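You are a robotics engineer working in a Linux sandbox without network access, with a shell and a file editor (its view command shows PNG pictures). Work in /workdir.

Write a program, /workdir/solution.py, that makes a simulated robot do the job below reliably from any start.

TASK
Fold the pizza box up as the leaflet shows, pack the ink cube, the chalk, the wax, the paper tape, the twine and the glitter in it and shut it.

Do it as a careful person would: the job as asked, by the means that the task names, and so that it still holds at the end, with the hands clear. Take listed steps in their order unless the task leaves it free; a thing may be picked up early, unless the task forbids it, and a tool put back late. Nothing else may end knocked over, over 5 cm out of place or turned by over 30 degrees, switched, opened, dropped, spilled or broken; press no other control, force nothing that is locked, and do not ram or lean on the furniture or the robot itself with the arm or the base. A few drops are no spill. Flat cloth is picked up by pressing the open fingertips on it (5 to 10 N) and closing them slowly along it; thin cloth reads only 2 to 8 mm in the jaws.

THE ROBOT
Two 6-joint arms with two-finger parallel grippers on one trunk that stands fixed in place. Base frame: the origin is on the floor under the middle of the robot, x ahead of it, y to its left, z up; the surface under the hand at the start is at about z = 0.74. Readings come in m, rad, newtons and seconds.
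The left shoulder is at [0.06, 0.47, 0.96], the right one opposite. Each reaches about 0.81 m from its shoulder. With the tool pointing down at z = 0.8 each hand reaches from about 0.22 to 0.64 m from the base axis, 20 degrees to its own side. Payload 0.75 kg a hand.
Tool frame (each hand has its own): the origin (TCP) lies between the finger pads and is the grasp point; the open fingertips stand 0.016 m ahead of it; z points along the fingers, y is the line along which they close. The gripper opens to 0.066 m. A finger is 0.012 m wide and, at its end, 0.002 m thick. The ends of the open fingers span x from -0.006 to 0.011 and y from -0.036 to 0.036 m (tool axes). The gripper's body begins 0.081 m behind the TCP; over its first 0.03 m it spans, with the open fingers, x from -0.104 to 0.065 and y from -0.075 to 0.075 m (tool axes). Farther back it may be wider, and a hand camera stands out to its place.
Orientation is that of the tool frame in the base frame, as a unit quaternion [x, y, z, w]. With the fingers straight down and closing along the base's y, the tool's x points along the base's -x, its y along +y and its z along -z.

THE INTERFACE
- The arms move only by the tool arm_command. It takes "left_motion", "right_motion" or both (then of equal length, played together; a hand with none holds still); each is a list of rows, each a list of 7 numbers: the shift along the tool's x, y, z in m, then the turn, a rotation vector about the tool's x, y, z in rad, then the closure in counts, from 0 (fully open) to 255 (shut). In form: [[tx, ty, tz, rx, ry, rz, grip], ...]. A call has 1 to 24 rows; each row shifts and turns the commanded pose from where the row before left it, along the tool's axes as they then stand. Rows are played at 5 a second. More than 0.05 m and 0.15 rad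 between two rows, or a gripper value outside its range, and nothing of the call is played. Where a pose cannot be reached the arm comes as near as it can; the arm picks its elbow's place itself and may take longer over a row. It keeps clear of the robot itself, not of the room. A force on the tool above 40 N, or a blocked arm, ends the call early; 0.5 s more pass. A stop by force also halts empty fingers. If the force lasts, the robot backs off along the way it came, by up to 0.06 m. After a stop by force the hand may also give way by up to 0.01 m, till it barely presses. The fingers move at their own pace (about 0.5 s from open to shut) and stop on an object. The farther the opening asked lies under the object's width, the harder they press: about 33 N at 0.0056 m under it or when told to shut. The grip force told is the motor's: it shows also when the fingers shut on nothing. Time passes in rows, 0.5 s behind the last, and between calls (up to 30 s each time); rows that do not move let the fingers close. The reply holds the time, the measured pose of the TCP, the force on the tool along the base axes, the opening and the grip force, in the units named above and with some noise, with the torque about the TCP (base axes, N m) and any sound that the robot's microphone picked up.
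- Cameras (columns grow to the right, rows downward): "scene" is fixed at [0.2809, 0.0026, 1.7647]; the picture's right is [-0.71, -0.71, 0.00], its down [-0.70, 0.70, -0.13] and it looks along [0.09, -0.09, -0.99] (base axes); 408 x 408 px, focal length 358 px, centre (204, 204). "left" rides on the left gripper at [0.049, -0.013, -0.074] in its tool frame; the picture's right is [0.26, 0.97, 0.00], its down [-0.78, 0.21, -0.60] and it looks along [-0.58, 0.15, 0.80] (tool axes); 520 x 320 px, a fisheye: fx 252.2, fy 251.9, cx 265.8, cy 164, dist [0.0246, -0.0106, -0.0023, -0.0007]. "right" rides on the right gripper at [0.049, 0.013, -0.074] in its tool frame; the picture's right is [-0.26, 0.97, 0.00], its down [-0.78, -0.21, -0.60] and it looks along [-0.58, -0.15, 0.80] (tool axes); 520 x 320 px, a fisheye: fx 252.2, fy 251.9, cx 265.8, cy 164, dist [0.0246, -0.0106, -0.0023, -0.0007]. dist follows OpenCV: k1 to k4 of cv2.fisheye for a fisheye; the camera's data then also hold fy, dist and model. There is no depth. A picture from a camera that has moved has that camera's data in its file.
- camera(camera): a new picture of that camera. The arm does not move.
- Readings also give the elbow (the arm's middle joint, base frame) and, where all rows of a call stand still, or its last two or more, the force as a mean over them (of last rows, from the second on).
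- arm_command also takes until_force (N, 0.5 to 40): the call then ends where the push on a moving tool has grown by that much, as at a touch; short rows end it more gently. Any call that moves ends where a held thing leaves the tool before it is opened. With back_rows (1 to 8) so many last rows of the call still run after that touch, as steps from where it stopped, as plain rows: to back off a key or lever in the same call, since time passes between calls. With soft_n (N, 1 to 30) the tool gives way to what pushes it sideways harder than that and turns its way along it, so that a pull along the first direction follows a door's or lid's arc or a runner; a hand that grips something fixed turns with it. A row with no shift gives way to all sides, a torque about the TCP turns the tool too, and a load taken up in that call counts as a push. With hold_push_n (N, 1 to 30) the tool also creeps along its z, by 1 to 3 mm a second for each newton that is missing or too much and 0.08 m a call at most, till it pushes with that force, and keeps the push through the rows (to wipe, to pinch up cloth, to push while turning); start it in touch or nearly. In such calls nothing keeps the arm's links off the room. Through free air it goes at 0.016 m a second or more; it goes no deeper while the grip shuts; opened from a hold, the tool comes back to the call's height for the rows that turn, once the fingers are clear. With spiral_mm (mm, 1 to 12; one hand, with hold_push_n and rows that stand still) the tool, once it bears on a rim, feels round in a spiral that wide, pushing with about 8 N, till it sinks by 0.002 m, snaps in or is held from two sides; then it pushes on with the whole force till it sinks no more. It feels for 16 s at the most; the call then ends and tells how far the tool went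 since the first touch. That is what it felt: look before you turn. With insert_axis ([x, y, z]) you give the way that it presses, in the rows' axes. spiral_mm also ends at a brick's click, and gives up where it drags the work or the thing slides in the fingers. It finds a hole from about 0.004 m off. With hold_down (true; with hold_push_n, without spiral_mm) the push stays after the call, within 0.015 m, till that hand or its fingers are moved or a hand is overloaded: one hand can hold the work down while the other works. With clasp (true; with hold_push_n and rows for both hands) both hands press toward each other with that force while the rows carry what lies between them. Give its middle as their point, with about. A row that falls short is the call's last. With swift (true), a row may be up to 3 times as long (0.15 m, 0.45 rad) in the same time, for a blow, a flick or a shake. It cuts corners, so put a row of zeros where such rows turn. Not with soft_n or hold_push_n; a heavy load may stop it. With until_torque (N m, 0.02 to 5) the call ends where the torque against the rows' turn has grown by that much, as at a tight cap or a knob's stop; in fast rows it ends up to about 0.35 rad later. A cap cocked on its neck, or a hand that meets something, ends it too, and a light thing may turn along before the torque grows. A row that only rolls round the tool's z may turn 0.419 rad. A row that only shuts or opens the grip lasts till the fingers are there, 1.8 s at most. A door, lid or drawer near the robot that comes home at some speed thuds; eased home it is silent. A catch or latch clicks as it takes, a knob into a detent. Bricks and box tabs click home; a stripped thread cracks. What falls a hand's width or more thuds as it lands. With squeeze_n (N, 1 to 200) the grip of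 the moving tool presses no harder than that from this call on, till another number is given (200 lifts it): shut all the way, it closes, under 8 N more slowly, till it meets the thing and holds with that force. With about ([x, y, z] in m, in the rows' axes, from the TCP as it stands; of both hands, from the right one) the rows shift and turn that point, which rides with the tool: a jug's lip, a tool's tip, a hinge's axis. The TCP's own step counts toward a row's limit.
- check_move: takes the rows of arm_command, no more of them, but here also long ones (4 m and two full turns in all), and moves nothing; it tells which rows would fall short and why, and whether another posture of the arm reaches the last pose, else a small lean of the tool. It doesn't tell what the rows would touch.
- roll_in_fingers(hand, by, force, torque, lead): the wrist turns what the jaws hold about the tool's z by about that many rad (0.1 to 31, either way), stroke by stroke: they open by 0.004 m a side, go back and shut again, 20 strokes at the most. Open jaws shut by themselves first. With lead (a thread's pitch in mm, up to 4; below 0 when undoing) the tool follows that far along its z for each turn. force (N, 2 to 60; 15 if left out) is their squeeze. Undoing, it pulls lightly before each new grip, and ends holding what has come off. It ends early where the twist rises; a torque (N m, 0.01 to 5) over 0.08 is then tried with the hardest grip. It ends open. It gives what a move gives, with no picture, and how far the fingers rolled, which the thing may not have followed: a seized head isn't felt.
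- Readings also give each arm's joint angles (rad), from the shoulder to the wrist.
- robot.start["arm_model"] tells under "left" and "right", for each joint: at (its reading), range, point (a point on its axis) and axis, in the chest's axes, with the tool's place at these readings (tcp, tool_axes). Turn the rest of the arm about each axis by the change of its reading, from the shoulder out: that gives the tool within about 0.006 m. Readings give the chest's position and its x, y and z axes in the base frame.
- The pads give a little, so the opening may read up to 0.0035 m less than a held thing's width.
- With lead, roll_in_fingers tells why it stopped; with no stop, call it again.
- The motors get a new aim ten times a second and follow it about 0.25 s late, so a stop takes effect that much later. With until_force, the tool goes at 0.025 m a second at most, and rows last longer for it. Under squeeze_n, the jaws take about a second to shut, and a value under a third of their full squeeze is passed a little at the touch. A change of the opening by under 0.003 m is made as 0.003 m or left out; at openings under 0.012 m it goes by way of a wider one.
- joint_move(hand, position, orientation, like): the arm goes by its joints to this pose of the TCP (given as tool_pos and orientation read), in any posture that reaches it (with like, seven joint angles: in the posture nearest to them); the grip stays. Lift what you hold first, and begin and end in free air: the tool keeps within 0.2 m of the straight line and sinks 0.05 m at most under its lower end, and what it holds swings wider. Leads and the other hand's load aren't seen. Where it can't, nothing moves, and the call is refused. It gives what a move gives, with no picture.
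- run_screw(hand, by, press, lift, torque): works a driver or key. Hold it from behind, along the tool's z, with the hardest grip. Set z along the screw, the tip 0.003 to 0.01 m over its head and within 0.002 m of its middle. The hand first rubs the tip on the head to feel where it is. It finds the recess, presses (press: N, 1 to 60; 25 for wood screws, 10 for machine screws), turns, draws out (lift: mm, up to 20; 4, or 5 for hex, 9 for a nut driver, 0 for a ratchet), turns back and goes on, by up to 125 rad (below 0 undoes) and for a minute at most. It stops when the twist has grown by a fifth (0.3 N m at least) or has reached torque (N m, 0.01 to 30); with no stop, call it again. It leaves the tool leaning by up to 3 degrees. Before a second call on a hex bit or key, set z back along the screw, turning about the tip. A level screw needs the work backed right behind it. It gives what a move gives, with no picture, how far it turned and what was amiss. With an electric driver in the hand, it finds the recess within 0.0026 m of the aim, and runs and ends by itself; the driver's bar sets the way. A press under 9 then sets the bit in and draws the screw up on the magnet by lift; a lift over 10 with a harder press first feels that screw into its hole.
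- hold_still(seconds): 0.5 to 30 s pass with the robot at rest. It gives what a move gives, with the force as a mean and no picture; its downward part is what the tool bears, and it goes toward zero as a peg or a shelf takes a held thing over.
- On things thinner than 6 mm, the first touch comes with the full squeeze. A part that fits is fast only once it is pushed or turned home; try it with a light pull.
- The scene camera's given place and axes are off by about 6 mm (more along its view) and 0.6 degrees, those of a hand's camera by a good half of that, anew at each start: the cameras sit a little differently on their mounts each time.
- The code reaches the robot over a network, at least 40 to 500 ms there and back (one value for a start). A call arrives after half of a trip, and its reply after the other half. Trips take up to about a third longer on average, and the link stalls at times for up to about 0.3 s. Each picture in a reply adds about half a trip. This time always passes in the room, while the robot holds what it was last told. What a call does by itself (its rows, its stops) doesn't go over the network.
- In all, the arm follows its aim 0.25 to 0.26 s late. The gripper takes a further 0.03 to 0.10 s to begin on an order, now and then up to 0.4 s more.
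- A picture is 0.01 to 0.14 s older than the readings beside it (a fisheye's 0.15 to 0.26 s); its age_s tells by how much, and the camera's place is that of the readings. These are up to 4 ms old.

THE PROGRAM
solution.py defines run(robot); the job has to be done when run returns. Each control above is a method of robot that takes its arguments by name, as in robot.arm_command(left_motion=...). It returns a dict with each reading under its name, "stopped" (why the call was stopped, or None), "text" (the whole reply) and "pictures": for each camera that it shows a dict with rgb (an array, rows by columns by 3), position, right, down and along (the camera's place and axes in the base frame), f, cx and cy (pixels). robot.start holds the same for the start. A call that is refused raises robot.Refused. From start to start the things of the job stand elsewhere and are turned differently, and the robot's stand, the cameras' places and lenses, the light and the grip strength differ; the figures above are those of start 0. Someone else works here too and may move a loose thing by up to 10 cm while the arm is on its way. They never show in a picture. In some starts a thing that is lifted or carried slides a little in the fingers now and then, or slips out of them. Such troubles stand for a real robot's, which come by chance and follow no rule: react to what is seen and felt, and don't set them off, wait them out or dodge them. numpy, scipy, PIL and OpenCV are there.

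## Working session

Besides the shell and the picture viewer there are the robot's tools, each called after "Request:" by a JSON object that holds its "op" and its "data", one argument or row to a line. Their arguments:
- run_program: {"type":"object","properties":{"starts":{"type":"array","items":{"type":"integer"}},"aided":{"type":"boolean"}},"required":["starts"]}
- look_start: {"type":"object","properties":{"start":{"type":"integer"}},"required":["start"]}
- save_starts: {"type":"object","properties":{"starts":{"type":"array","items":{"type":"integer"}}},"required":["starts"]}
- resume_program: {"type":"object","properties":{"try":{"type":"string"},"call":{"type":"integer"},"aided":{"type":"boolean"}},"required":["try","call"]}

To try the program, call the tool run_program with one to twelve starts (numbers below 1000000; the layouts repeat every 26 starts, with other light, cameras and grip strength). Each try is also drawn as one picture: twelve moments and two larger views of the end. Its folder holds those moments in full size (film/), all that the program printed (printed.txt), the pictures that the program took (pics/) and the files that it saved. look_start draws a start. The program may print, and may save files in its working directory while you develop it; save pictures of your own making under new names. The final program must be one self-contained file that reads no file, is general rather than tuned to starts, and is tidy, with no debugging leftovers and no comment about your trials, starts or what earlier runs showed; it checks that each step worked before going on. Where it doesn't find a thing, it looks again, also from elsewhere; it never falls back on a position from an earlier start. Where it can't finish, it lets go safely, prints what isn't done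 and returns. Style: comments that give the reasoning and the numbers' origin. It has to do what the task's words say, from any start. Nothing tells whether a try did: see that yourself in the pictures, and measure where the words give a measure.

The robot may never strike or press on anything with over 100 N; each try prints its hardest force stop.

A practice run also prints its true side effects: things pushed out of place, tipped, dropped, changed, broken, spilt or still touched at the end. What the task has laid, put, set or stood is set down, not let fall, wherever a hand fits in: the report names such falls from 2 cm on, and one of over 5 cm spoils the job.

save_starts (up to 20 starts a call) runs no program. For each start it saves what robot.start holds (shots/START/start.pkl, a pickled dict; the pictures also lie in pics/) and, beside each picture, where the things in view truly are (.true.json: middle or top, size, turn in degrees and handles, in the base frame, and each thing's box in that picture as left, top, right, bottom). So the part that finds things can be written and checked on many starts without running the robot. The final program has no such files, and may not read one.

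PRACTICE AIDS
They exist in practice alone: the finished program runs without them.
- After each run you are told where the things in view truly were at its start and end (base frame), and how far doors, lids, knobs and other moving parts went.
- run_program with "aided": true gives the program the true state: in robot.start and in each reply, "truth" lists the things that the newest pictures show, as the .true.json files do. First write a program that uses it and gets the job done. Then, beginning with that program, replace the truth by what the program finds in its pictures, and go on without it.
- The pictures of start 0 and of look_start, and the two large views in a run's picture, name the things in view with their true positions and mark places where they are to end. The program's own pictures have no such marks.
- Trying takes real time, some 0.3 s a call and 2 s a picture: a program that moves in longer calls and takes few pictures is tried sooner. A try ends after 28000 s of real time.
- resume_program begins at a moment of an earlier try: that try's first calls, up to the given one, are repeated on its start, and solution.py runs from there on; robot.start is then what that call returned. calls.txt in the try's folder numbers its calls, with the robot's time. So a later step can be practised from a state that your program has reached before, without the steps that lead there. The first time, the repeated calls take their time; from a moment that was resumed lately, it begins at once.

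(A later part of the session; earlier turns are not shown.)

```bash
cd /workdir && cat src/80_fold.py src/85_pack.py
```

```text
# ---------------------------------------------------------------- folding

KEPT = 0.57                              # the share of its greatest bend that a crease keeps, as measured
FRONT = carried_by("front")
# The states in which the front wall and the lid come to rest. Others would look much the same from above.
RAISED = states({"front": range(0, 61, 4), "top": range(0, 31, 6), "inner": [2]})
UNROLLED = states({"front": range(46, 59, 4), "top": range(20, 61, 8), "inner": range(0, 71, 10)})
ROLLED = [dict.fromkeys(FRONT, 89)]
UNSHUT = states({"back": range(35, 66, 5), "lid": range(0, 61, 6)}) + states({"back": (75, 82, 89), "lid": range(60, 86, 5)})
SHUT = states({"back": (86, 90), "lid": (90, 94)})


class Folder(Planner):
    """The steps of the leaflet. Each crease is bent well past its place, kept there for two seconds and eased back."""

    def __init__(self, robot):
        super().__init__(robot)
        self.more = dict.fromkeys(CREASES, 0.0)          # degrees to bend further where a crease has kept too little

    def catch_edge(self, stroke, grip):
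        """Press a fingertip against the cut edge of a flap that lies flat."""
        box = self.box
        beside = stroke.on_edge(box, 0, off=0.004)
        down = line(stroke.arm.goal, raised(beside, 0.008), 0.02) + line(raised(beside, 0.008), beside, 0.003)
        across = [beside] * 2 + [stroke.on_edge(box, 0, off=0.002)] + [stroke.on_edge(box, 0, f) for f in (0, 3, 6, 8)]
        across += [stroke.on_edge(box, 2, f) for f in np.linspace(10, grip, 3)]
        # The fingertip bears on the table with 4 N till it has the edge, so that it cannot ride over the card.
        self.push(stroke.arm, down + [aim._replace(push=aim.push - 4 * UP) for aim in across])

    def lift_edge(self, stroke):
        """Lift a flat flap by its cut edge and lay it down again. Tells how far it got."""
        arm, box, angle, asked = stroke.arm, self.box, 0.0, 2.0
        grip = 19 * (WALL / stroke.length) ** 0.5            # N; a shorter flap is the stiffer lever
        self.catch_edge(stroke, grip)
        while asked < angle + 35 and angle < stroke.LIFT:
            # The push follows the flap's true angle, which lags behind the one asked for.
            push = stroke.on_edge(box, angle, grip).push
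            self.push(arm, [stroke.on_edge(box, asked + more)._replace(push=push) for more in (2, 4)])
            asked += 4
            rise, run_on = stroke.lifted(box, arm.now)
            if run_on > 0.016:                               # the edge has slipped off the pad
                self.push(arm, [Aim(arm.now.p + UP * 0.005, arm.goal.R, OPEN)])
                break
            angle = rise
        else:
            back = zip(np.linspace(angle, 10, 4), np.linspace(grip, 0.3 * grip, 4))
            self.push(arm, [stroke.on_edge(box, a, f) for a, f in back] + [stroke.on_edge(box, 10, off=0.004)])
        self.hands.move(arm, raised(stroke.on_edge(box, 0, off=0.004), 0.04), rest=1)
        self.estimate.loosen(0.006, 4)
        return angle

    def bend_flap(self, stroke):
        """Push a flap that stands off the table over, and ease it back."""
        arm, box, end = stroke.arm, self.box, stroke.end
        start = box.angles[stroke.name]
        angles = np.r_[np.arange(start, 45, 3), np.arange(max(45, start), end - 15, 5)]
        forces = np.interp(angles, [20, 60, 90], [14, 9, 7]) * (WALL / stroke.length) ** 0.5
        ramp = [stroke.behind(box, start, f) for f in np.linspace(0, forces[0], 4)[:-1]]
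        self.push(arm, line(arm.goal, stroke.behind(box, start, off=0.005), 0.006) + ramp
                  + [stroke.behind(box, a, f) for a, f in zip(angles, forces)])
        asked, got = angles[-1], stroke.bent(box, arm.now)
        for _ in range(4):
            if got < end - 3:
                more = np.linspace(asked, asked + min(20, end - got), 4)[1:]
                self.push(arm, [stroke.behind(box, a, 7) for a in more])
                asked, got = more[-1], stroke.bent(box, arm.now)
        self.hands.wait(2)
        rest = KEPT * got - 8
        back = [stroke.behind(box, a, f) for a, f in zip(np.linspace(got, rest, 8), np.linspace(4, 0, 8))]
        clear = stroke.behind(box, rest, off=0.004)
        self.push(arm, back + [clear] + line(clear, raised(clear, 0.038)))
        self.hands.move(arm, arm.goal._replace(width=OPEN), rest=2)
        self.estimate.loosen(0.006, 3)

    def fold_flap(self, name, arms, stations, wanted):
        """Bend a side, a wing or the lid's flap so that it comes to rest at about the wanted angle."""
        stroke = self.get_ready(FlapStroke.options(arms, name, wanted / KEPT + self.more[name], stations)).stroke
        if self.box.angles[name] < 6:
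            lifted = self.lift_edge(stroke)
            self.estimate.expect({name: 0.6 * max(0, lifted - 11)}, 2)     # the first 11 degrees are elastic
            if lifted < 17:
                raise Failed("its edge slipped off the finger")
            self.look(stroke.arm)
        self.bend_flap(stroke)
        self.estimate.expect(dict.fromkeys(carried_by(name)[1:], -6), 6)   # a side's ears rub on the card under them
        self.measure(states({name: range(0, 130, 4)}), stroke.arm)
        short = wanted - self.box.angles[name]
        self.more[name] += np.clip(short, 0, 5) / KEPT if short < 20 else 0     # with more the finger had slipped

    def fold_ear(self, name, arm):
        hands = self.hands
        stroke = self.get_ready(EarStroke.options([arm], name, 86 / KEPT + self.more[name])).stroke
        box = self.box
        start = box.angles[name]
        hands.follow({arm: line(arm.goal, stroke.aim(box, start, 0.04), 0.015) + [stroke.aim(box, start)]}, rest=4, squeeze_n=10)
        if arm.opening < 0.0005:
            raise Failed("the fingers missed it")
        hands.follow({arm: [stroke.aim(box, a) for a in np.linspace(start, stroke.end, 24)]})
        hands.wait(2)
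        back, last = [stroke.aim(box, a) for a in np.linspace(stroke.end, 95, 9)], stroke.last(box)
        hands.follow({arm: back + line(back[-1], last, 0.003) + [last._replace(width=0.03)]}, rest=2)
        hands.move(arm, raised(arm.goal, 0.04), raised(arm.goal._replace(width=OPEN), 0.05), rest=1, squeeze_n=200)
        self.estimate.expect({stroke.side: 83}, 4)
        self.estimate.loosen(0.003, 2)
        self.measure(states({name: range(-10, 130, 5)}), arm)
        self.more[name] = 8 * (40 < self.box.angles[name] < 80)

    def raise_front(self):
        stroke = self.get_ready(FrontStroke.options(self.arms, "front", 88, (0, -15, 15))).stroke
        arm, paths = stroke.arm, [(stroke.RAISE, (42, 32, 20))]
        if self.box.angles["front"] + self.box.angles["top"] < 20:
            paths.insert(0, (stroke.BREAK, (2, 28, 7)))
            if self.lift_edge(stroke) < 17:
                raise Failed("its edge slipped off the finger")
            self.estimate.expect({"front": 2, "top": 2}, 2)
            self.look(arm)
        box = self.box
        for path, rest in paths:
            ramp = [stroke.against(box, *path[0, :3], path[0, 3] * share) for share in (0, 0.3, 0.6)]
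            over = [stroke.against(box, *node) for a, b in zip(path, path[1:]) for node in np.linspace(a, b, 8)[1:]]
            self.push(arm, line(arm.goal, stroke.against(box, *path[0, :3], off=0.006), 0.006) + ramp + over)
            self.hands.wait(2)
            back = [stroke.against(box, *node) for node in np.linspace(path[-1], (*rest, 0), 10)]
            self.push(arm, back + [stroke.against(box, *rest, off=0.006)])
        self.hands.move(arm, raised(arm.goal._replace(width=OPEN), 0.05), rest=1)
        self.estimate.loosen(0.006, 3)
        self.measure(RAISED, arm)

    def roll_front(self):
        """Roll the wall's top and the inner wall over, and press the tabs home."""
        hands, plan = self.hands, self.get_ready(RollStroke.options(self.arms))
        stroke, arm, box = plan.stroke, plan.stroke.arm, self.box
        path, hands.heard = np.vstack([stroke.start(box), stroke.PATH]), ""
        hands.move(arm, stroke.aim(box, *path[0], off=0.016), step=0.015)
        for a, b in zip(path, path[1:]):
            hands.rub(self.braced(arm, [stroke.aim(box, *node) for node in np.linspace(a, b, 9)[1:]]))
        shut = stroke.aim(box, *stroke.SHUT)._replace(width=0.0)
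        with suppress(Slipped):
            hands.follow(self.braced(arm, [aim._replace(width=0.0) for aim in line(arm.goal, shut, 0.002)]), rest=4, squeeze_n=9)
        if arm.now.p[2] - shut.p[2] > 0.012:
            raise Failed("the inner wall has caught on the ears")
        self.estimate.expect(dict(zip(FRONT, stroke.SHUT)), 1)
        self.let_go()
        self.latch(hands.other(arm), plan.box.carry(plan.helps[1], box))
        hands.move(arm, raised(arm.goal, 0.04), raised(arm.goal._replace(width=OPEN), 0.06), rest=1)
        if self.clicked():                                   # the doubled wall traps the front ears, and they the sides
            self.estimate.expect(dict.fromkeys(["side+", "side-", "front ear+", "front ear-"], 89), 2)
        self.estimate.loosen(0.005, 3)
        self.measure(ROLLED + UNROLLED, arm)

    def clicked(self):
        return "click" in self.hands.heard

    def latch(self, arm, aims):
        """Press the ridge of the wall that the other hand pinches, which drives the tabs into their slots."""
        hands, pincher, way = self.hands, self.hands.other(arm), unit(aims[1].push)
        self.travel(arm, aims[0])
        self.press(arm, aims[1]._replace(push=14 * way))
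        force = 14
        with suppress(Failed):
            # The reading includes the joints' friction, and the robot stops at 40 N of it.
            while not self.clicked() and arm.force[2] < 35 and force < RollStroke.LATCH + 6:
                force += np.clip((36 - arm.force[2]) / 3, 1.5, 5)
                hands.rub({arm: [staying(force * way)]}, rest=2)
        # Without the friction of the pinch the same push seats the tabs fully.
        hands.rub({pincher: [pincher.goal._replace(width=0.02)]}, rest=2, squeeze_n=200)
        with suppress(Failed):
            hands.follow({arm: [staying(np.clip(force, 24, RollStroke.LATCH) * way)] * 2}, rest=4)
        hands.follow({arm: [arm.goal] + through([arm.goal, raised(arm.goal, 0.012), raised(backed(arm.goal, 0.04), 0.025)], 0.01)})

    def raise_back(self):
        hands, stroke = self.hands, self.get_ready(BackStroke.options(self.arms, 95)).stroke
        arm, box = stroke.arm, self.box
        start = box.angles["back"]
        hands.follow({arm: line(arm.goal, stroke.aim(box, start, 0.03), 0.015) + [stroke.aim(box, start)]}, rest=4, squeeze_n=10)
        if arm.opening < 0.0005:
            raise Failed("the fingers missed the wing")
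        hands.follow({arm: [stroke.aim(box, a) for a in np.linspace(start, stroke.end, 32)]})
        hands.wait(2)
        hands.follow({arm: [stroke.aim(box, a) for a in np.linspace(stroke.end, 50, 12)] + [stroke.aim(box, 50, 0.03)]}, rest=2)
        hands.move(arm, backed(arm.goal, 0.04), backed(arm.goal._replace(width=OPEN), 0.06), rest=1, squeeze_n=200)
        self.estimate.expect({"lid": 0}, 3)
        self.estimate.unsettle(["wing" + arm.mark, "back ear+", "back ear-"], 3)
        self.estimate.loosen(0.005, 3)
        self.measure(states({"back": range(0, 70, 2)}), arm)

    def lid_strokes(self):
        return LidStroke.options(self.arms, "back", 90, (0, -20, 20))

    def lower_lid(self, stroke, hold):
        """Stand the back wall up and bend the lid down till its flap is about to pass over the front wall."""
        hands, arm, other, box = self.hands, stroke.arm, self.hands.other(stroke.arm), self.box
        self.park(arm)
        self.travel(other, hold[0])
        self.look(other)
        self.press(other, box.carry(hold, self.box)[1])
        self.arrive(arm, stroke.outline(self.box)[0])
        box = self.box
        start = box.angles["back"], box.angles["lid"]
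        hands.move(arm, stroke.aim(box, *start, off=0.015), step=0.015)
        hands.move(arm, stroke.aim(box, *start), step=0.005)
        nodes = np.r_[np.linspace(start, (90, start[1]), 9)[1:], np.linspace((90, start[1]), (90, 45), 17)[1:]]
        hands.follow({arm: [stroke.aim(box, *node, 2) for node in nodes]})
        lifted = raised(other.goal, 0.004)
        hands.follow({other: [other.goal, lifted] + line(lifted, backed(other.goal, 0.08))})
        hands.follow({arm: [stroke.aim(box, 90, a, 2) for a in np.linspace(45, stroke.LOWERED, 9)[1:]]}, rest=1)
        self.estimate.expect({"back": 89, "lid": stroke.LOWERED}, 3)
        self.estimate.loosen(0.006, 2)
        self.look(arm)

    def shut_lid(self):
        self.let_go()
        hands, plan = self.hands, self.arrange(self.lid_strokes())
        stroke, arm, other = plan.stroke, plan.stroke.arm, hands.other(plan.stroke.arm)
        self.lower_lid(stroke, plan.box.carry(plan.helps[0], self.box))
        box, ahead = self.box, self.box.axes[:, 0]
        hands.move(arm, stroke.jig(box, *stroke.TUCK[0]), step=0.004)
        above, clear, stop = plan.box.carry(plan.helps[1], box)
        self.travel(other, above)
        hands.follow({other: line(above, clear, 0.015) + line(clear, stop, 0.003)})
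        for a, b in zip(stroke.TUCK, stroke.TUCK[1:]):
            aims = [stroke.jig(box, *node) for node in np.linspace(a, b, 5)[1:]]
            hands.rub({arm: aims, other: [stop._replace(push=-max(0, aim.push @ ahead) * ahead) for aim in aims]})
        # A flap that has missed the way in stands on the front wall and keeps the lid from following.
        entered = arm.now.p[2] - arm.goal.p[2] < 0.005
        if entered:
            hands.rub({arm: line(arm.goal, stroke.aim(box, 90, stroke.TUCKED, 3), 0.004)})
            hands.follow({arm: [stroke.aim(box, 90, bend, f) for bend, f in ((85, 5), (90, 6), (90, 11)) for _ in range(3)]})
        hands.move(other, clear, raised(clear, 0.08))
        hands.follow({arm: line(arm.goal, raised(arm.goal, 0.02), 0.004) + line(raised(arm.goal, 0.02), raised(arm.goal, 0.08))})
        if not entered:
            raise Failed("the flap did not go in")
        self.estimate.expect({"flap": 88}, 5)
        self.estimate.loosen(0.005, 3)
        self.measure(SHUT + UNSHUT)


# ---------------------------------------------------------------- packing

# Six places on the floor (mm) that leave a finger's room between the things and to the walls.
SLOTS = list(product((-22, 34), (-50, 0, 50)))
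Errand = namedtuple("Errand", "arm grasp via place slot")


def grasps(thing, seen):
    """Ways (price, aim) to take a thing by its sides. The tool leans only about the line of the jaws, so that the pads
    lie flat on it. The tips stay 3 mm over what it stands on, and the jaws leave it 4 mm a side."""
    if thing.width:
        jaws = [(seen.yaw + a, thing.width if a % 180 else thing.length) for a in range(0, 360, 90)]
    else:
        jaws = [(a, thing.length) for a in range(0, 360, 30)]
    options = []
    for (yaw, size), lean in product(jaws, (0, -15, 15, -30, 30)):
        R = about(toward(yaw), lean) @ attitude(0, 0, yaw - 90)
        depth = (thing.height / 2 - 3) * MM - TIP_HALF * abs(R[2, 0])
        tip = seen.foot + UP * thing.height / 2 * MM - R[:, 2] * depth / R[2, 2]
        options.append((abs(lean) / 150 + (size - (thing.width or size)) / 40, Aim(tip, R, (size + 8) * MM)))
    return options


class Packer(Folder):

    SURE = 0.66                          # in a hand's picture true sightings score over 0.75, false ones under 0.62
    CARRY = 0.048                        # a thing's underside over the table: 7 mm over the side walls, and no more

    def on_ground(self, point):
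        """The point on the table, a board or the box's floor that lies under this one."""
        on_board = any(cv2.pointPolygonTest(np.float32(corners[:, :2]), tuple(point[:2]), False) > 0 for corners in self.boards)
        in_box = depth_in("floor", self.box.local(point)) > 0
        return np.array([*point[:2], TABLE_Z + (CARD if in_box else BOARD[2] if on_board else 0)])

    def sight(self, view, colours, thing, near, radius):
        """Look for a thing around a point in a hand's picture, and tell whether it is there."""
        seen = find_thing(view, colours, thing, self.on_ground(near), radius)
        if self.on_ground(seen.foot)[2] != seen.foot[2]:
            seen = find_thing(view, colours, thing, self.on_ground(seen.foot), 0.03)
        if seen.score > self.SURE:
            self.things[thing] = seen
        return seen.score > self.SURE

    def glance(self, arm):
        picture, colours = self.shoot(arm)
        return self.estimate.view(arm.name, picture), colours

    def seek(self, thing):
        """Find a thing from near by: where it was, in the box, on the boards, and all over the table."""
        table = [np.array([x, y, TABLE_Z]) for x in (0.28, 0.48) for y in (0.2, -0.2, 0.38, -0.38)]
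        for place in [self.things[thing].foot, self.box.origin] + [corners.mean(0) for corners in self.boards] + table:
            arm = self.nearest_arm(place)
            with suppress(Failed):
                self.turn_to(arm, self.on_ground(place), 0.12)
                if self.sight(*self.glance(arm), thing, place, 0.16):
                    return
        raise Failed("it is not to be found")

    def free_slots(self, thing):
        taken = [self.box.local(seen.foot)[:2] for other, seen in self.things.items() if other is not thing]
        return [slot for slot in SLOTS if all(np.linalg.norm(place - slot) > 40 for place in taken)]

    def carried(self, grasp, via, place, foot):
        """The corners of the way on which a thing, taken where its underside is at `foot`, gets over its place."""
        start = raised(grasp, TABLE_Z + self.CARRY - foot[2])
        end = raised(place, self.CARRY - CARD)
        return [start] + [Aim(np.r_[point[:2], end.p[2]], end.R, end.width) for point in via] + [end]

    def errands(self, thing, arm, grasp):
        """Ways (price, errand) to bring a thing from this grasp to a free place. Each arm fills its own side first."""
        box, seen = self.box, self.things[thing]
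        beside = box.at(-10, np.copysign(135, box.local(seen.foot)[1]), 0)
        turns_tried = wrap(box.yaw - seen.yaw, 90) + np.arange(-135, 136, 15)
        for slot, degrees, via in product(self.free_slots(thing), turns_tried, ([], [beside])):
            R = about(UP, degrees)
            place = Aim(box.at(*slot, 3) + R @ (grasp.p - seen.foot), R @ grasp.R, grasp.width)
            askew = abs(wrap(seen.yaw + degrees - box.yaw, 90)) if thing.width else 0
            yield ((50 - slot[1] * arm.side) / 100 + abs(degrees) / 600 + askew / 100 + 0.1 * len(via),
                   Errand(arm, grasp, via, place, slot))

    def plan_errand(self, thing, arms):
        """The roomiest way to bring a thing into the box."""
        foot, best = self.things[thing].foot, (2 * NO_ROOM, None)
        walls = [name for name in NAMES if name not in carried_by("back")]
        around = self.clutter(thing) + [Obstacle(self.box.standing(walls), 0.006, -0.001),
                                        Obstacle(self.box.standing(carried_by("back")), 0.025, 0.004)]

        def cost(errand, limit):
            way = through(self.carried(errand.grasp, errand.via, errand.place, foot), 0.04)
            return crowding(errand.arm, [errand.grasp] + way + [errand.place], around, limit)

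        for arm in arms:
            for price, grasp in cheapest(grasps(thing, self.things[thing]),
                                         lambda aim, limit: crowding(arm, [raised(aim, 0.06), aim], around, limit), 10):
                for more, errand in cheapest(self.errands(thing, arm, grasp), cost, 1, min(NO_ROOM, best[0] - price)):
                    best = (price + more, errand)
        if best[1] is None:
            raise Failed("no hand can bring it into the box")
        return best[1]

    def hover(self, thing):
        """Bring a hand over a thing, till a last look finds it where the grasp was planned. Gives the errand."""
        for _ in range(5):
            planned, errand = self.things[thing], self.plan_errand(thing, self.arms)
            self.park(self.hands.other(errand.arm))
            self.travel(errand.arm, backed(errand.grasp, 0.06)._replace(width=OPEN))
            if not self.sight(*self.glance(errand.arm), thing, planned.foot, 0.12):
                self.seek(thing)
                continue
            seen = self.things[thing]
            turned = wrap(seen.yaw - planned.yaw, 90 if thing.width == thing.length else 180)
            if np.linalg.norm(seen.foot - planned.foot) < 0.012 and abs(turned) < 12:
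                R = about(UP, turned)
                return errand._replace(grasp=errand.grasp._replace(p=seen.foot + R @ (errand.grasp.p - planned.foot), R=R @ errand.grasp.R))
        raise Failed("it is never where it was just seen")

    def pick(self, thing, errand):
        hands, arm, grasp = self.hands, errand.arm, errand.grasp
        others = self.obstacles(self.box, but=thing)
        _, (wide,) = roomiest(arm, [(-more * 10, [grasp._replace(width=grasp.width + more)]) for more in (0.02, 0.01, 0)], others, np.inf)
        hands.follow({arm: through([arm.goal, backed(wide, 0.025)], 0.012) + line(backed(wide, 0.025), wide, 0.005)}, rest=1)
        if arm.now.p[2] - wide.p[2] > 0.008:
            raise Failed("a finger has landed on it")
        hands.follow({arm: [grasp._replace(width=0.0)]}, rest=5, squeeze_n=12)       # N; the things weigh a few grams
        if abs(arm.opening + 0.009 - grasp.width) > 0.007:
            raise Failed("the fingers did not get it")

    def set_down(self, arm, place):
        """Lower what the hand holds till it stands, whether or not it has slid in the fingers, and let go."""
        touch = raised(place._replace(width=0.0), -0.002)
        self.hands.follow({arm: line(arm.goal, raised(touch, 0.012), 0.012) + line(raised(touch, 0.012), touch, 0.003)}, rest=1)
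        self.hands.follow({arm: [touch._replace(width=arm.opening + 0.008)]}, rest=2)
        self.hands.move(arm, backed(arm.goal, 0.02), raised(backed(arm.goal, 0.02), 0.03), step=0.008, squeeze_n=200)
        self.hands.move(arm, raised(arm.goal._replace(width=OPEN), 0.01), rest=2)

    def pack(self, thing):
        self.let_go()
        hands, errand = self.hands, self.hover(thing)
        arm, box, seen = errand.arm, self.box, self.things[thing]
        self.pick(thing, errand)
        way = [aim._replace(width=0.0) for aim in self.carried(errand.grasp, errand.via, errand.place, seen.foot)]
        held = errand.grasp.p - seen.foot
        try:
            hands.follow({arm: line(arm.goal, way[0], 0.01) + through(way, 0.02)}, rest=1)
            self.estimate.drift(arm)
            self.estimate.loosen(0.002, 1)
            if not self.look(arm):
                raise Failed("the box is not to be made out")
            self.set_down(arm, box.carry([errand.place], self.box)[0])
        except (Failed, hands.robot.Refused):
            if arm.opening > 0.01:
                self.set_down(arm, arm.now._replace(p=self.on_ground(arm.now.p) + UP * held[2]))
            raise
        finally:
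            self.things[thing] = seen._replace(foot=self.on_ground(arm.now.p + arm.now.R[:, 2] * 0.03), score=0)
        self.estimate.loosen(0.002, 1)
        self.look(arm)
        if not self.sight(*self.glance(arm), thing, self.box.at(*errand.slot, 3), 0.05):
            self.seek(thing)
```

```bash
cd /workdir && cat src/90_run.py src/dbg.py mk.sh
```

```text
# ---------------------------------------------------------------- the job

# What is to be done, how, the test of whether it is, and the creases to look for again after a mishap.
Step = namedtuple("Step", "what act done sought")


class Job(Packer):

    TRIES = 5

    def bent_to(self, least):
        return lambda: all(self.box.angles[name] >= degrees for name, degrees in least.items())

    def flap_step(self, what, name, arms, stations, wanted, least):
        return Step(f"fold the {what} up", partial(self.fold_flap, name, arms, stations, wanted),
                    self.bent_to({name: least}), states({name: range(0, 130, 3)}))

    def ear_step(self, ear, arm):
        name, side = ear + arm.mark, "side" + arm.mark
        return Step(f"fold the {arm.name} {ear} in", partial(self.fold_ear, name, arm),
                    self.bent_to({name: 75, side: 72}), states({name: range(-12, 110, 8), side: range(60, 91, 6)}))

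    def steps(self, arms):
        """The leaflet's steps, with the packing before the last; of each pair that of the first arm comes first."""
        anywhere, rolled = (0, -25, 25, -50, 50), self.bent_to({"front": 80, "top": 70, "inner": 70})
        return (
            [self.flap_step(arm.name + " side", "side" + arm.mark, [arm], anywhere, 84, 75) for arm in arms]
            + [self.ear_step(ear, arm) for arm in arms for ear in ("front ear", "back ear")]
            + [Step("raise the front wall", self.raise_front, self.bent_to({"front": 30, "top": 10}), RAISED),
               Step("roll the front wall over and lock it", self.roll_front, lambda: self.clicked() and rolled(), ROLLED + UNROLLED)]
            # A wing that leans outward would land on the side wall. The flap is to press against the front wall.
            + [self.flap_step(arm.name + " wing", "wing" + arm.mark, [arm], (184, 164, 204), 95, 88) for arm in arms]
            + [self.flap_step("lid's flap", "flap", self.arms, anywhere, 64, 55),
               Step("raise the back wall", self.raise_back, self.bent_to({"back": 30}), states({"back": range(0, 70, 2)})),
               Step("make room for the lid", self.make_room, None, None)]
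            + [Step(f"pack the {thing.name}", partial(self.pack, thing), partial(self.packed, thing), None) for thing in THINGS]
            + [Step("shut the lid", self.shut_lid, self.bent_to({"back": 82, "lid": 86}), SHUT + UNSHUT)])

    def make_room(self):
        """Where both hands can shut the box they can also fill it; and it is best slid while it is empty."""
        self.let_go()
        with suppress(NoRoom):
            self.arrange(self.lid_strokes())

    def get_bearings(self):
        for arm in self.arms:
            self.hands.jump(arm, self.home(arm))
        self.survey()
        self.calibrate()
        self.survey()

    def carry_out(self, step):
        """Do a step till it is seen to be done; after each mishap, with the hands withdrawn, look at everything anew."""
        for count in range(self.TRIES):
            try:
                if count:
                    self.withdraw()
                    self.survey()
                    if step.sought:
                        self.measure(step.sought)
                if not (step.done and step.done()):
                    step.act()
                if not step.done or step.done():
                    return True
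                print(f"{step.what}: not as it should be yet")
            except (Failed, self.hands.robot.Refused) as why:
                print(f"{step.what}: {why}")
        return False

    def do(self):
        """Gives the steps that are not done."""
        if not self.carry_out(Step("find the box and the things", self.get_bearings, None, None)):
            return self.steps(self.arms)
        # The side that is folded second has the first in the way of the holding hand, so the easier one comes first.
        steps = self.steps(sorted(self.arms, key=lambda arm: self.plan(self.box, FlapStroke.options([arm], "side" + arm.mark, 147, (0,))).total))
        while steps and self.carry_out(steps[0]):
            steps.pop(0)
        return steps


def run(robot):
    job = Job(robot)
    left = job.do()
    job.withdraw()
    for arm in job.arms:
        with suppress(Failed, robot.Refused):
            job.park(arm)
    print("Not done: " + "; ".join(step.what for step in left) if left else "The box is folded, packed and shut.")


# ---- development helpers
import pickle, time, sys, types, traceback
np.set_printoptions(precision=1, suppress=True, linewidth=200)
TN = {"right side": "side-", "left side": "side+", "right back ear": "back ear-", "left back ear": "back ear+",
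      "right front ear": "front ear-", "left front ear": "front ear+", "right lid wing": "wing-", "left lid wing": "wing+",
      "back wall": "back", "front wall": "front", "wall top": "top", "inner wall": "inner", "lid": "lid", "lid flap": "flap"}
short = lambda k: k.replace("front ear", "fe").replace("back ear", "be").replace("side", "s").replace("wing", "w")
LOGF = None


def log(*a):
    global LOGF
    if LOGF is None:
        LOGF = open("log.txt", "a")
    print(*a, file=LOGF, flush=True)


def truth_of(reply):
    out = {}
    for t in reply.get("truth") or []:
        n = t["name"]
        if n == "pizza box":
            out["box"] = (*t["centre"], wrap(t["yaw"] + 90), t["tilt"])
        elif n.startswith("pizza box ") and "now" in t:
            out[TN.get(n[10:], n[10:])] = t["now"]
        elif n in [x.name for x in THINGS]:
            out[n] = (*t["centre"], t["yaw"], t.get("tilt", 0))
    return out


def draw(view, box, tg=None, sc=2):
    im = cv2.resize(view.picture["rgb"][..., ::-1], None, fx=sc, fy=sc, interpolation=cv2.INTER_CUBIC)
    for n in NAMES:
        uv = view.project(box.on(n, RINGS[n]))
        cv2.polylines(im, [np.round(np.clip((uv + 0.5) * sc - 0.5, -4000, 4000) * 8).astype("i4")], True, (255, 128, 0), 1, cv2.LINE_AA, 3)
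    if tg is not None:
        for u in tg:
            cv2.circle(im, tuple(np.round((u + 0.5) * sc - 0.5).astype(int)), 1, (0, 200, 0), -1)
    return im


class Counting:
    def __init__(self, robot):
        self._r, self.n, self.start, self.Refused, self.truth = robot, 0, robot.start, robot.Refused, {}
        self.known, self.job, self.t = {}, None, 0

    def __getattr__(self, name):
        def call(**kw):
            try:
                r = getattr(self._r, name)(**kw)
            except self.Refused as e:
                log("   !! refused after call", self.n, name, str(e)[:200]); raise
            self.n += 1
            self.t = r.get("t", self.t)
            self.truth = truth_of(r); self.known.update(self.truth)
            if name == "camera" and self.job is not None:
                E = self.job.estimate
                pickle.dump((kw["camera"], r["pictures"][kw["camera"]], dict(self.known), dict(self.truth), E.mean.copy(), E.cov.astype("f8")), open(f"cam{self.n:04d}.pkl", "wb"))
            if r.get("stopped"):
                log("   !! call", self.n, name, "stopped:", r["stopped"][:150])
            if r.get("heard"):
                log("   !! call", self.n, "heard", r["heard"])
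            if "out of reach" in r["text"]:
                log("   !! call", self.n, [l for l in r["text"].split("\n") if "out of reach" in l][0][:250])
            if VERBOSE and name == "arm_command" and self.job is not None:
                PENDING.append(self.n)
            return r
        return call


VERBOSE, PENDING = True, []


def register():
    m = types.ModuleType("devsol")
    for k, v in list(globals().items()):
        if isinstance(v, type) and v.__module__ in ("<run_path>", "__main__", "solution", "devsol", "lay", "builtins", __name__):
            v.__module__ = "devsol"
            setattr(m, k, v)
    sys.modules["devsol"] = m


def save_state(name, job):
    register()
    keep, job.hands.robot = job.hands.robot, None
    pickle.dump((keep.n, job), open(name + ".pkl", "wb"))
    job.hands.robot = keep


def load_state(path, robot):
    register()
    robot.n, job = pickle.load(open(path, "rb"))
    job.hands.robot, robot.job = robot, job
    return job


def tstr(W, both=False):
    t = W.hands.robot.truth
    f = (lambda k: f"{short(k)}={round(t[k])}/{round(W.box.angles[k])}") if both else (lambda k: f"{short(k)}={round(t[k])}")
    return " ".join(f(k) for k in CREASES if k in t and (abs(t[k]) > 1.5 or both and abs(W.box.angles[k]) > 2))


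def err(W):
    t = W.hands.robot.truth.get("box")
    return np.r_[(W.box.origin - t[:3])[:2] * 1000, W.box.yaw - t[3]] if t else "?"


def _wrap(cls, name, after=None, before=None):
    old = getattr(cls, name)
    def new(self, *a, **k):
        if before: before(self, *a, **k)
        t0 = time.process_time()
        out = old(self, *a, **k)
        if after: after(self, out, time.process_time() - t0, *a, **k)
        return out
    setattr(cls, name, new)


def _n(W): return f"[{W.hands.robot.n}]"
def _pose(b): return np.r_[b.origin[:2] * 1000, b.yaw].round()


def instrument():
    def fit(E, out, dt, camera, *a, **k): E.last = f"{out[3]:.2f}"
    _wrap(Estimate, "fit", fit)
    _wrap(Workshop, "look", lambda W, out, dt, arm, sought=None, **k: log(_n(W), "look", arm.name[0], list(sought[0]) if sought else "", out, W.estimate.last, "err", err(W), tstr(W, True), f"{dt:.1f}s"))
    _wrap(Workshop, "watch", lambda W, out, dt, *a: out and log(_n(W), "watch: MOVED", _pose(W.box), err(W)))
    def survey(W, out, dt):
        t = W.hands.robot.truth
        log(_n(W), "survey", _pose(W.box), W.estimate.last, err(W), "boards", len(W.boards), "leaflet", W.leaflet and np.round(np.array(W.leaflet)[:, :2] * 1000).tolist(),
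            " ".join(f"{k.name[:5]}:{s.score:.2f}" + (f"/{np.linalg.norm(s.foot[:2] - t[k.name][:2]) * 1000:.0f}" if k.name in t else "") for k, s in W.things.items()), f"{dt:.1f}s")
    _wrap(Workshop, "survey", survey)
    _wrap(Planner, "slide", None, lambda W, move: log(_n(W), "slide", _pose(W.box), "by", move * [1000, 1000, 1]))
    def arranged(W, plan, dt, strokes):
        s = plan.stroke
        log(_n(W), f"plan {s.name} {s.arm.name} {plan.total:.2f} st={s.station} sw={s.sideways} flip={s.flip} up={getattr(s, 'upright', '')} end={s.end:.0f}", _pose(plan.box),
            [plan.box.local(h[-1].p).round() for h in plan.helps], f"{dt:.1f}s")
    _wrap(Planner, "arrange", arranged)
    _wrap(Folder, "lift_edge", lambda W, out, dt, s: log(_n(W), "lifted", round(out), tstr(W)))
    def sight(W, out, dt, view, colours, thing, near, radius):
        t, s = W.hands.robot.truth.get(thing.name), W.things[thing]
        log(_n(W), "sight", thing.name, out, f"{s.score:.2f}", (s.foot * 1000).round(), round(s.yaw), "local", W.box.local(s.foot).round(), "err", t and ((s.foot[:2] - t[:2]) * 1000).round(), t and round(t[3]), t and t[4])
    _wrap(Packer, "sight", sight)
    _wrap(Packer, "plan_errand", lambda W, e, dt, thing, arms: log(_n(W), "errand", e.arm.name, e.slot, "via", len(e.via), "lean", round(np.degrees(np.arccos(-e.grasp.R[2, 2]))), "jaws", round(bearing(e.grasp.R[:, 1])), "->", round(bearing(e.place.R[:, 1]) - W.box.yaw), f"{dt:.1f}s"))

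    def followed(H, out, dt, paths, *a, **k):
        W = H.robot.job
        if W is None or min(arm.goal.p[2] for arm in paths) > TABLE_Z + 0.11 and not sys._getframe(2).f_code.co_name.endswith("lid"): return
        f = sys._getframe(2)
        while f.f_code.co_name in ("move", "push", "rub", "new", "press"): f = f.f_back
        log("     ", _n(W), f.f_code.co_name, *[f"{arm.name[0]} {W.box.local(arm.now.p).round()} lag {((arm.now.p - arm.goal.p) @ W.box.axes * 1000).round()} F {arm.force.round()} o {arm.opening * 1000:.0f}" for arm in paths], "|", tstr(W), err(W))
    _wrap(Hands, "follow", followed)
    def begin(W, step):
        log(f"== {_n(W)} t={W.hands.robot.t:.0f} cpu={time.process_time():.0f} {step.what}")
        save_state(f"at{W.hands.robot.n:04d}", W)
    _wrap(Job, "carry_out", None, begin)
    _wrap(Workshop, "withdraw", None, lambda W: log(_n(W), "WITHDRAW", "".join(traceback.format_exception(sys.last_exc)[-3:]) if getattr(sys, "last_exc", None) else ""))
    global print
    import builtins
    def print(*a, **k):
        if "file" not in k: log("PRINT", *a)
        builtins.print(*a, **k)


def start_job(robot):
    instrument()
    robot = Counting(robot)
    job = robot.job = Job(robot)
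    return job


def resume_job(robot, path):
    instrument()
    return load_state(path, Counting(robot))


def go_on(job, first, last=None):
    """Carry out the steps from the one whose words hold `first`, up to and with the one that holds `last`."""
    steps = job.steps(job.arms)
    names = [s.what for s in steps]
    i = [k for k, n in enumerate(names) if first in n][0]
    j = [k for k, n in enumerate(names) if last in n][-1] if last else len(names)
    for s in steps[i:j + 1]:
        if not job.carry_out(s):
            print("gave up:", s.what); return False
    return True


_run = run


def run(robot):
    instrument()
    robot = Counting(robot)
    init = Job.__init__
    def new(self, r):
        init(self, r); robot.job = self
    Job.__init__ = new
    _run(robot)
    log("END", robot.n, robot.t, time.process_time())
#!/bin/bash
# usage: mk.sh experiment.py  -> solution.py
cd /workdir; cat src/[0-9]*.py src/dbg.py "$@" > solution.py; python3 -m py_compile solution.py
```

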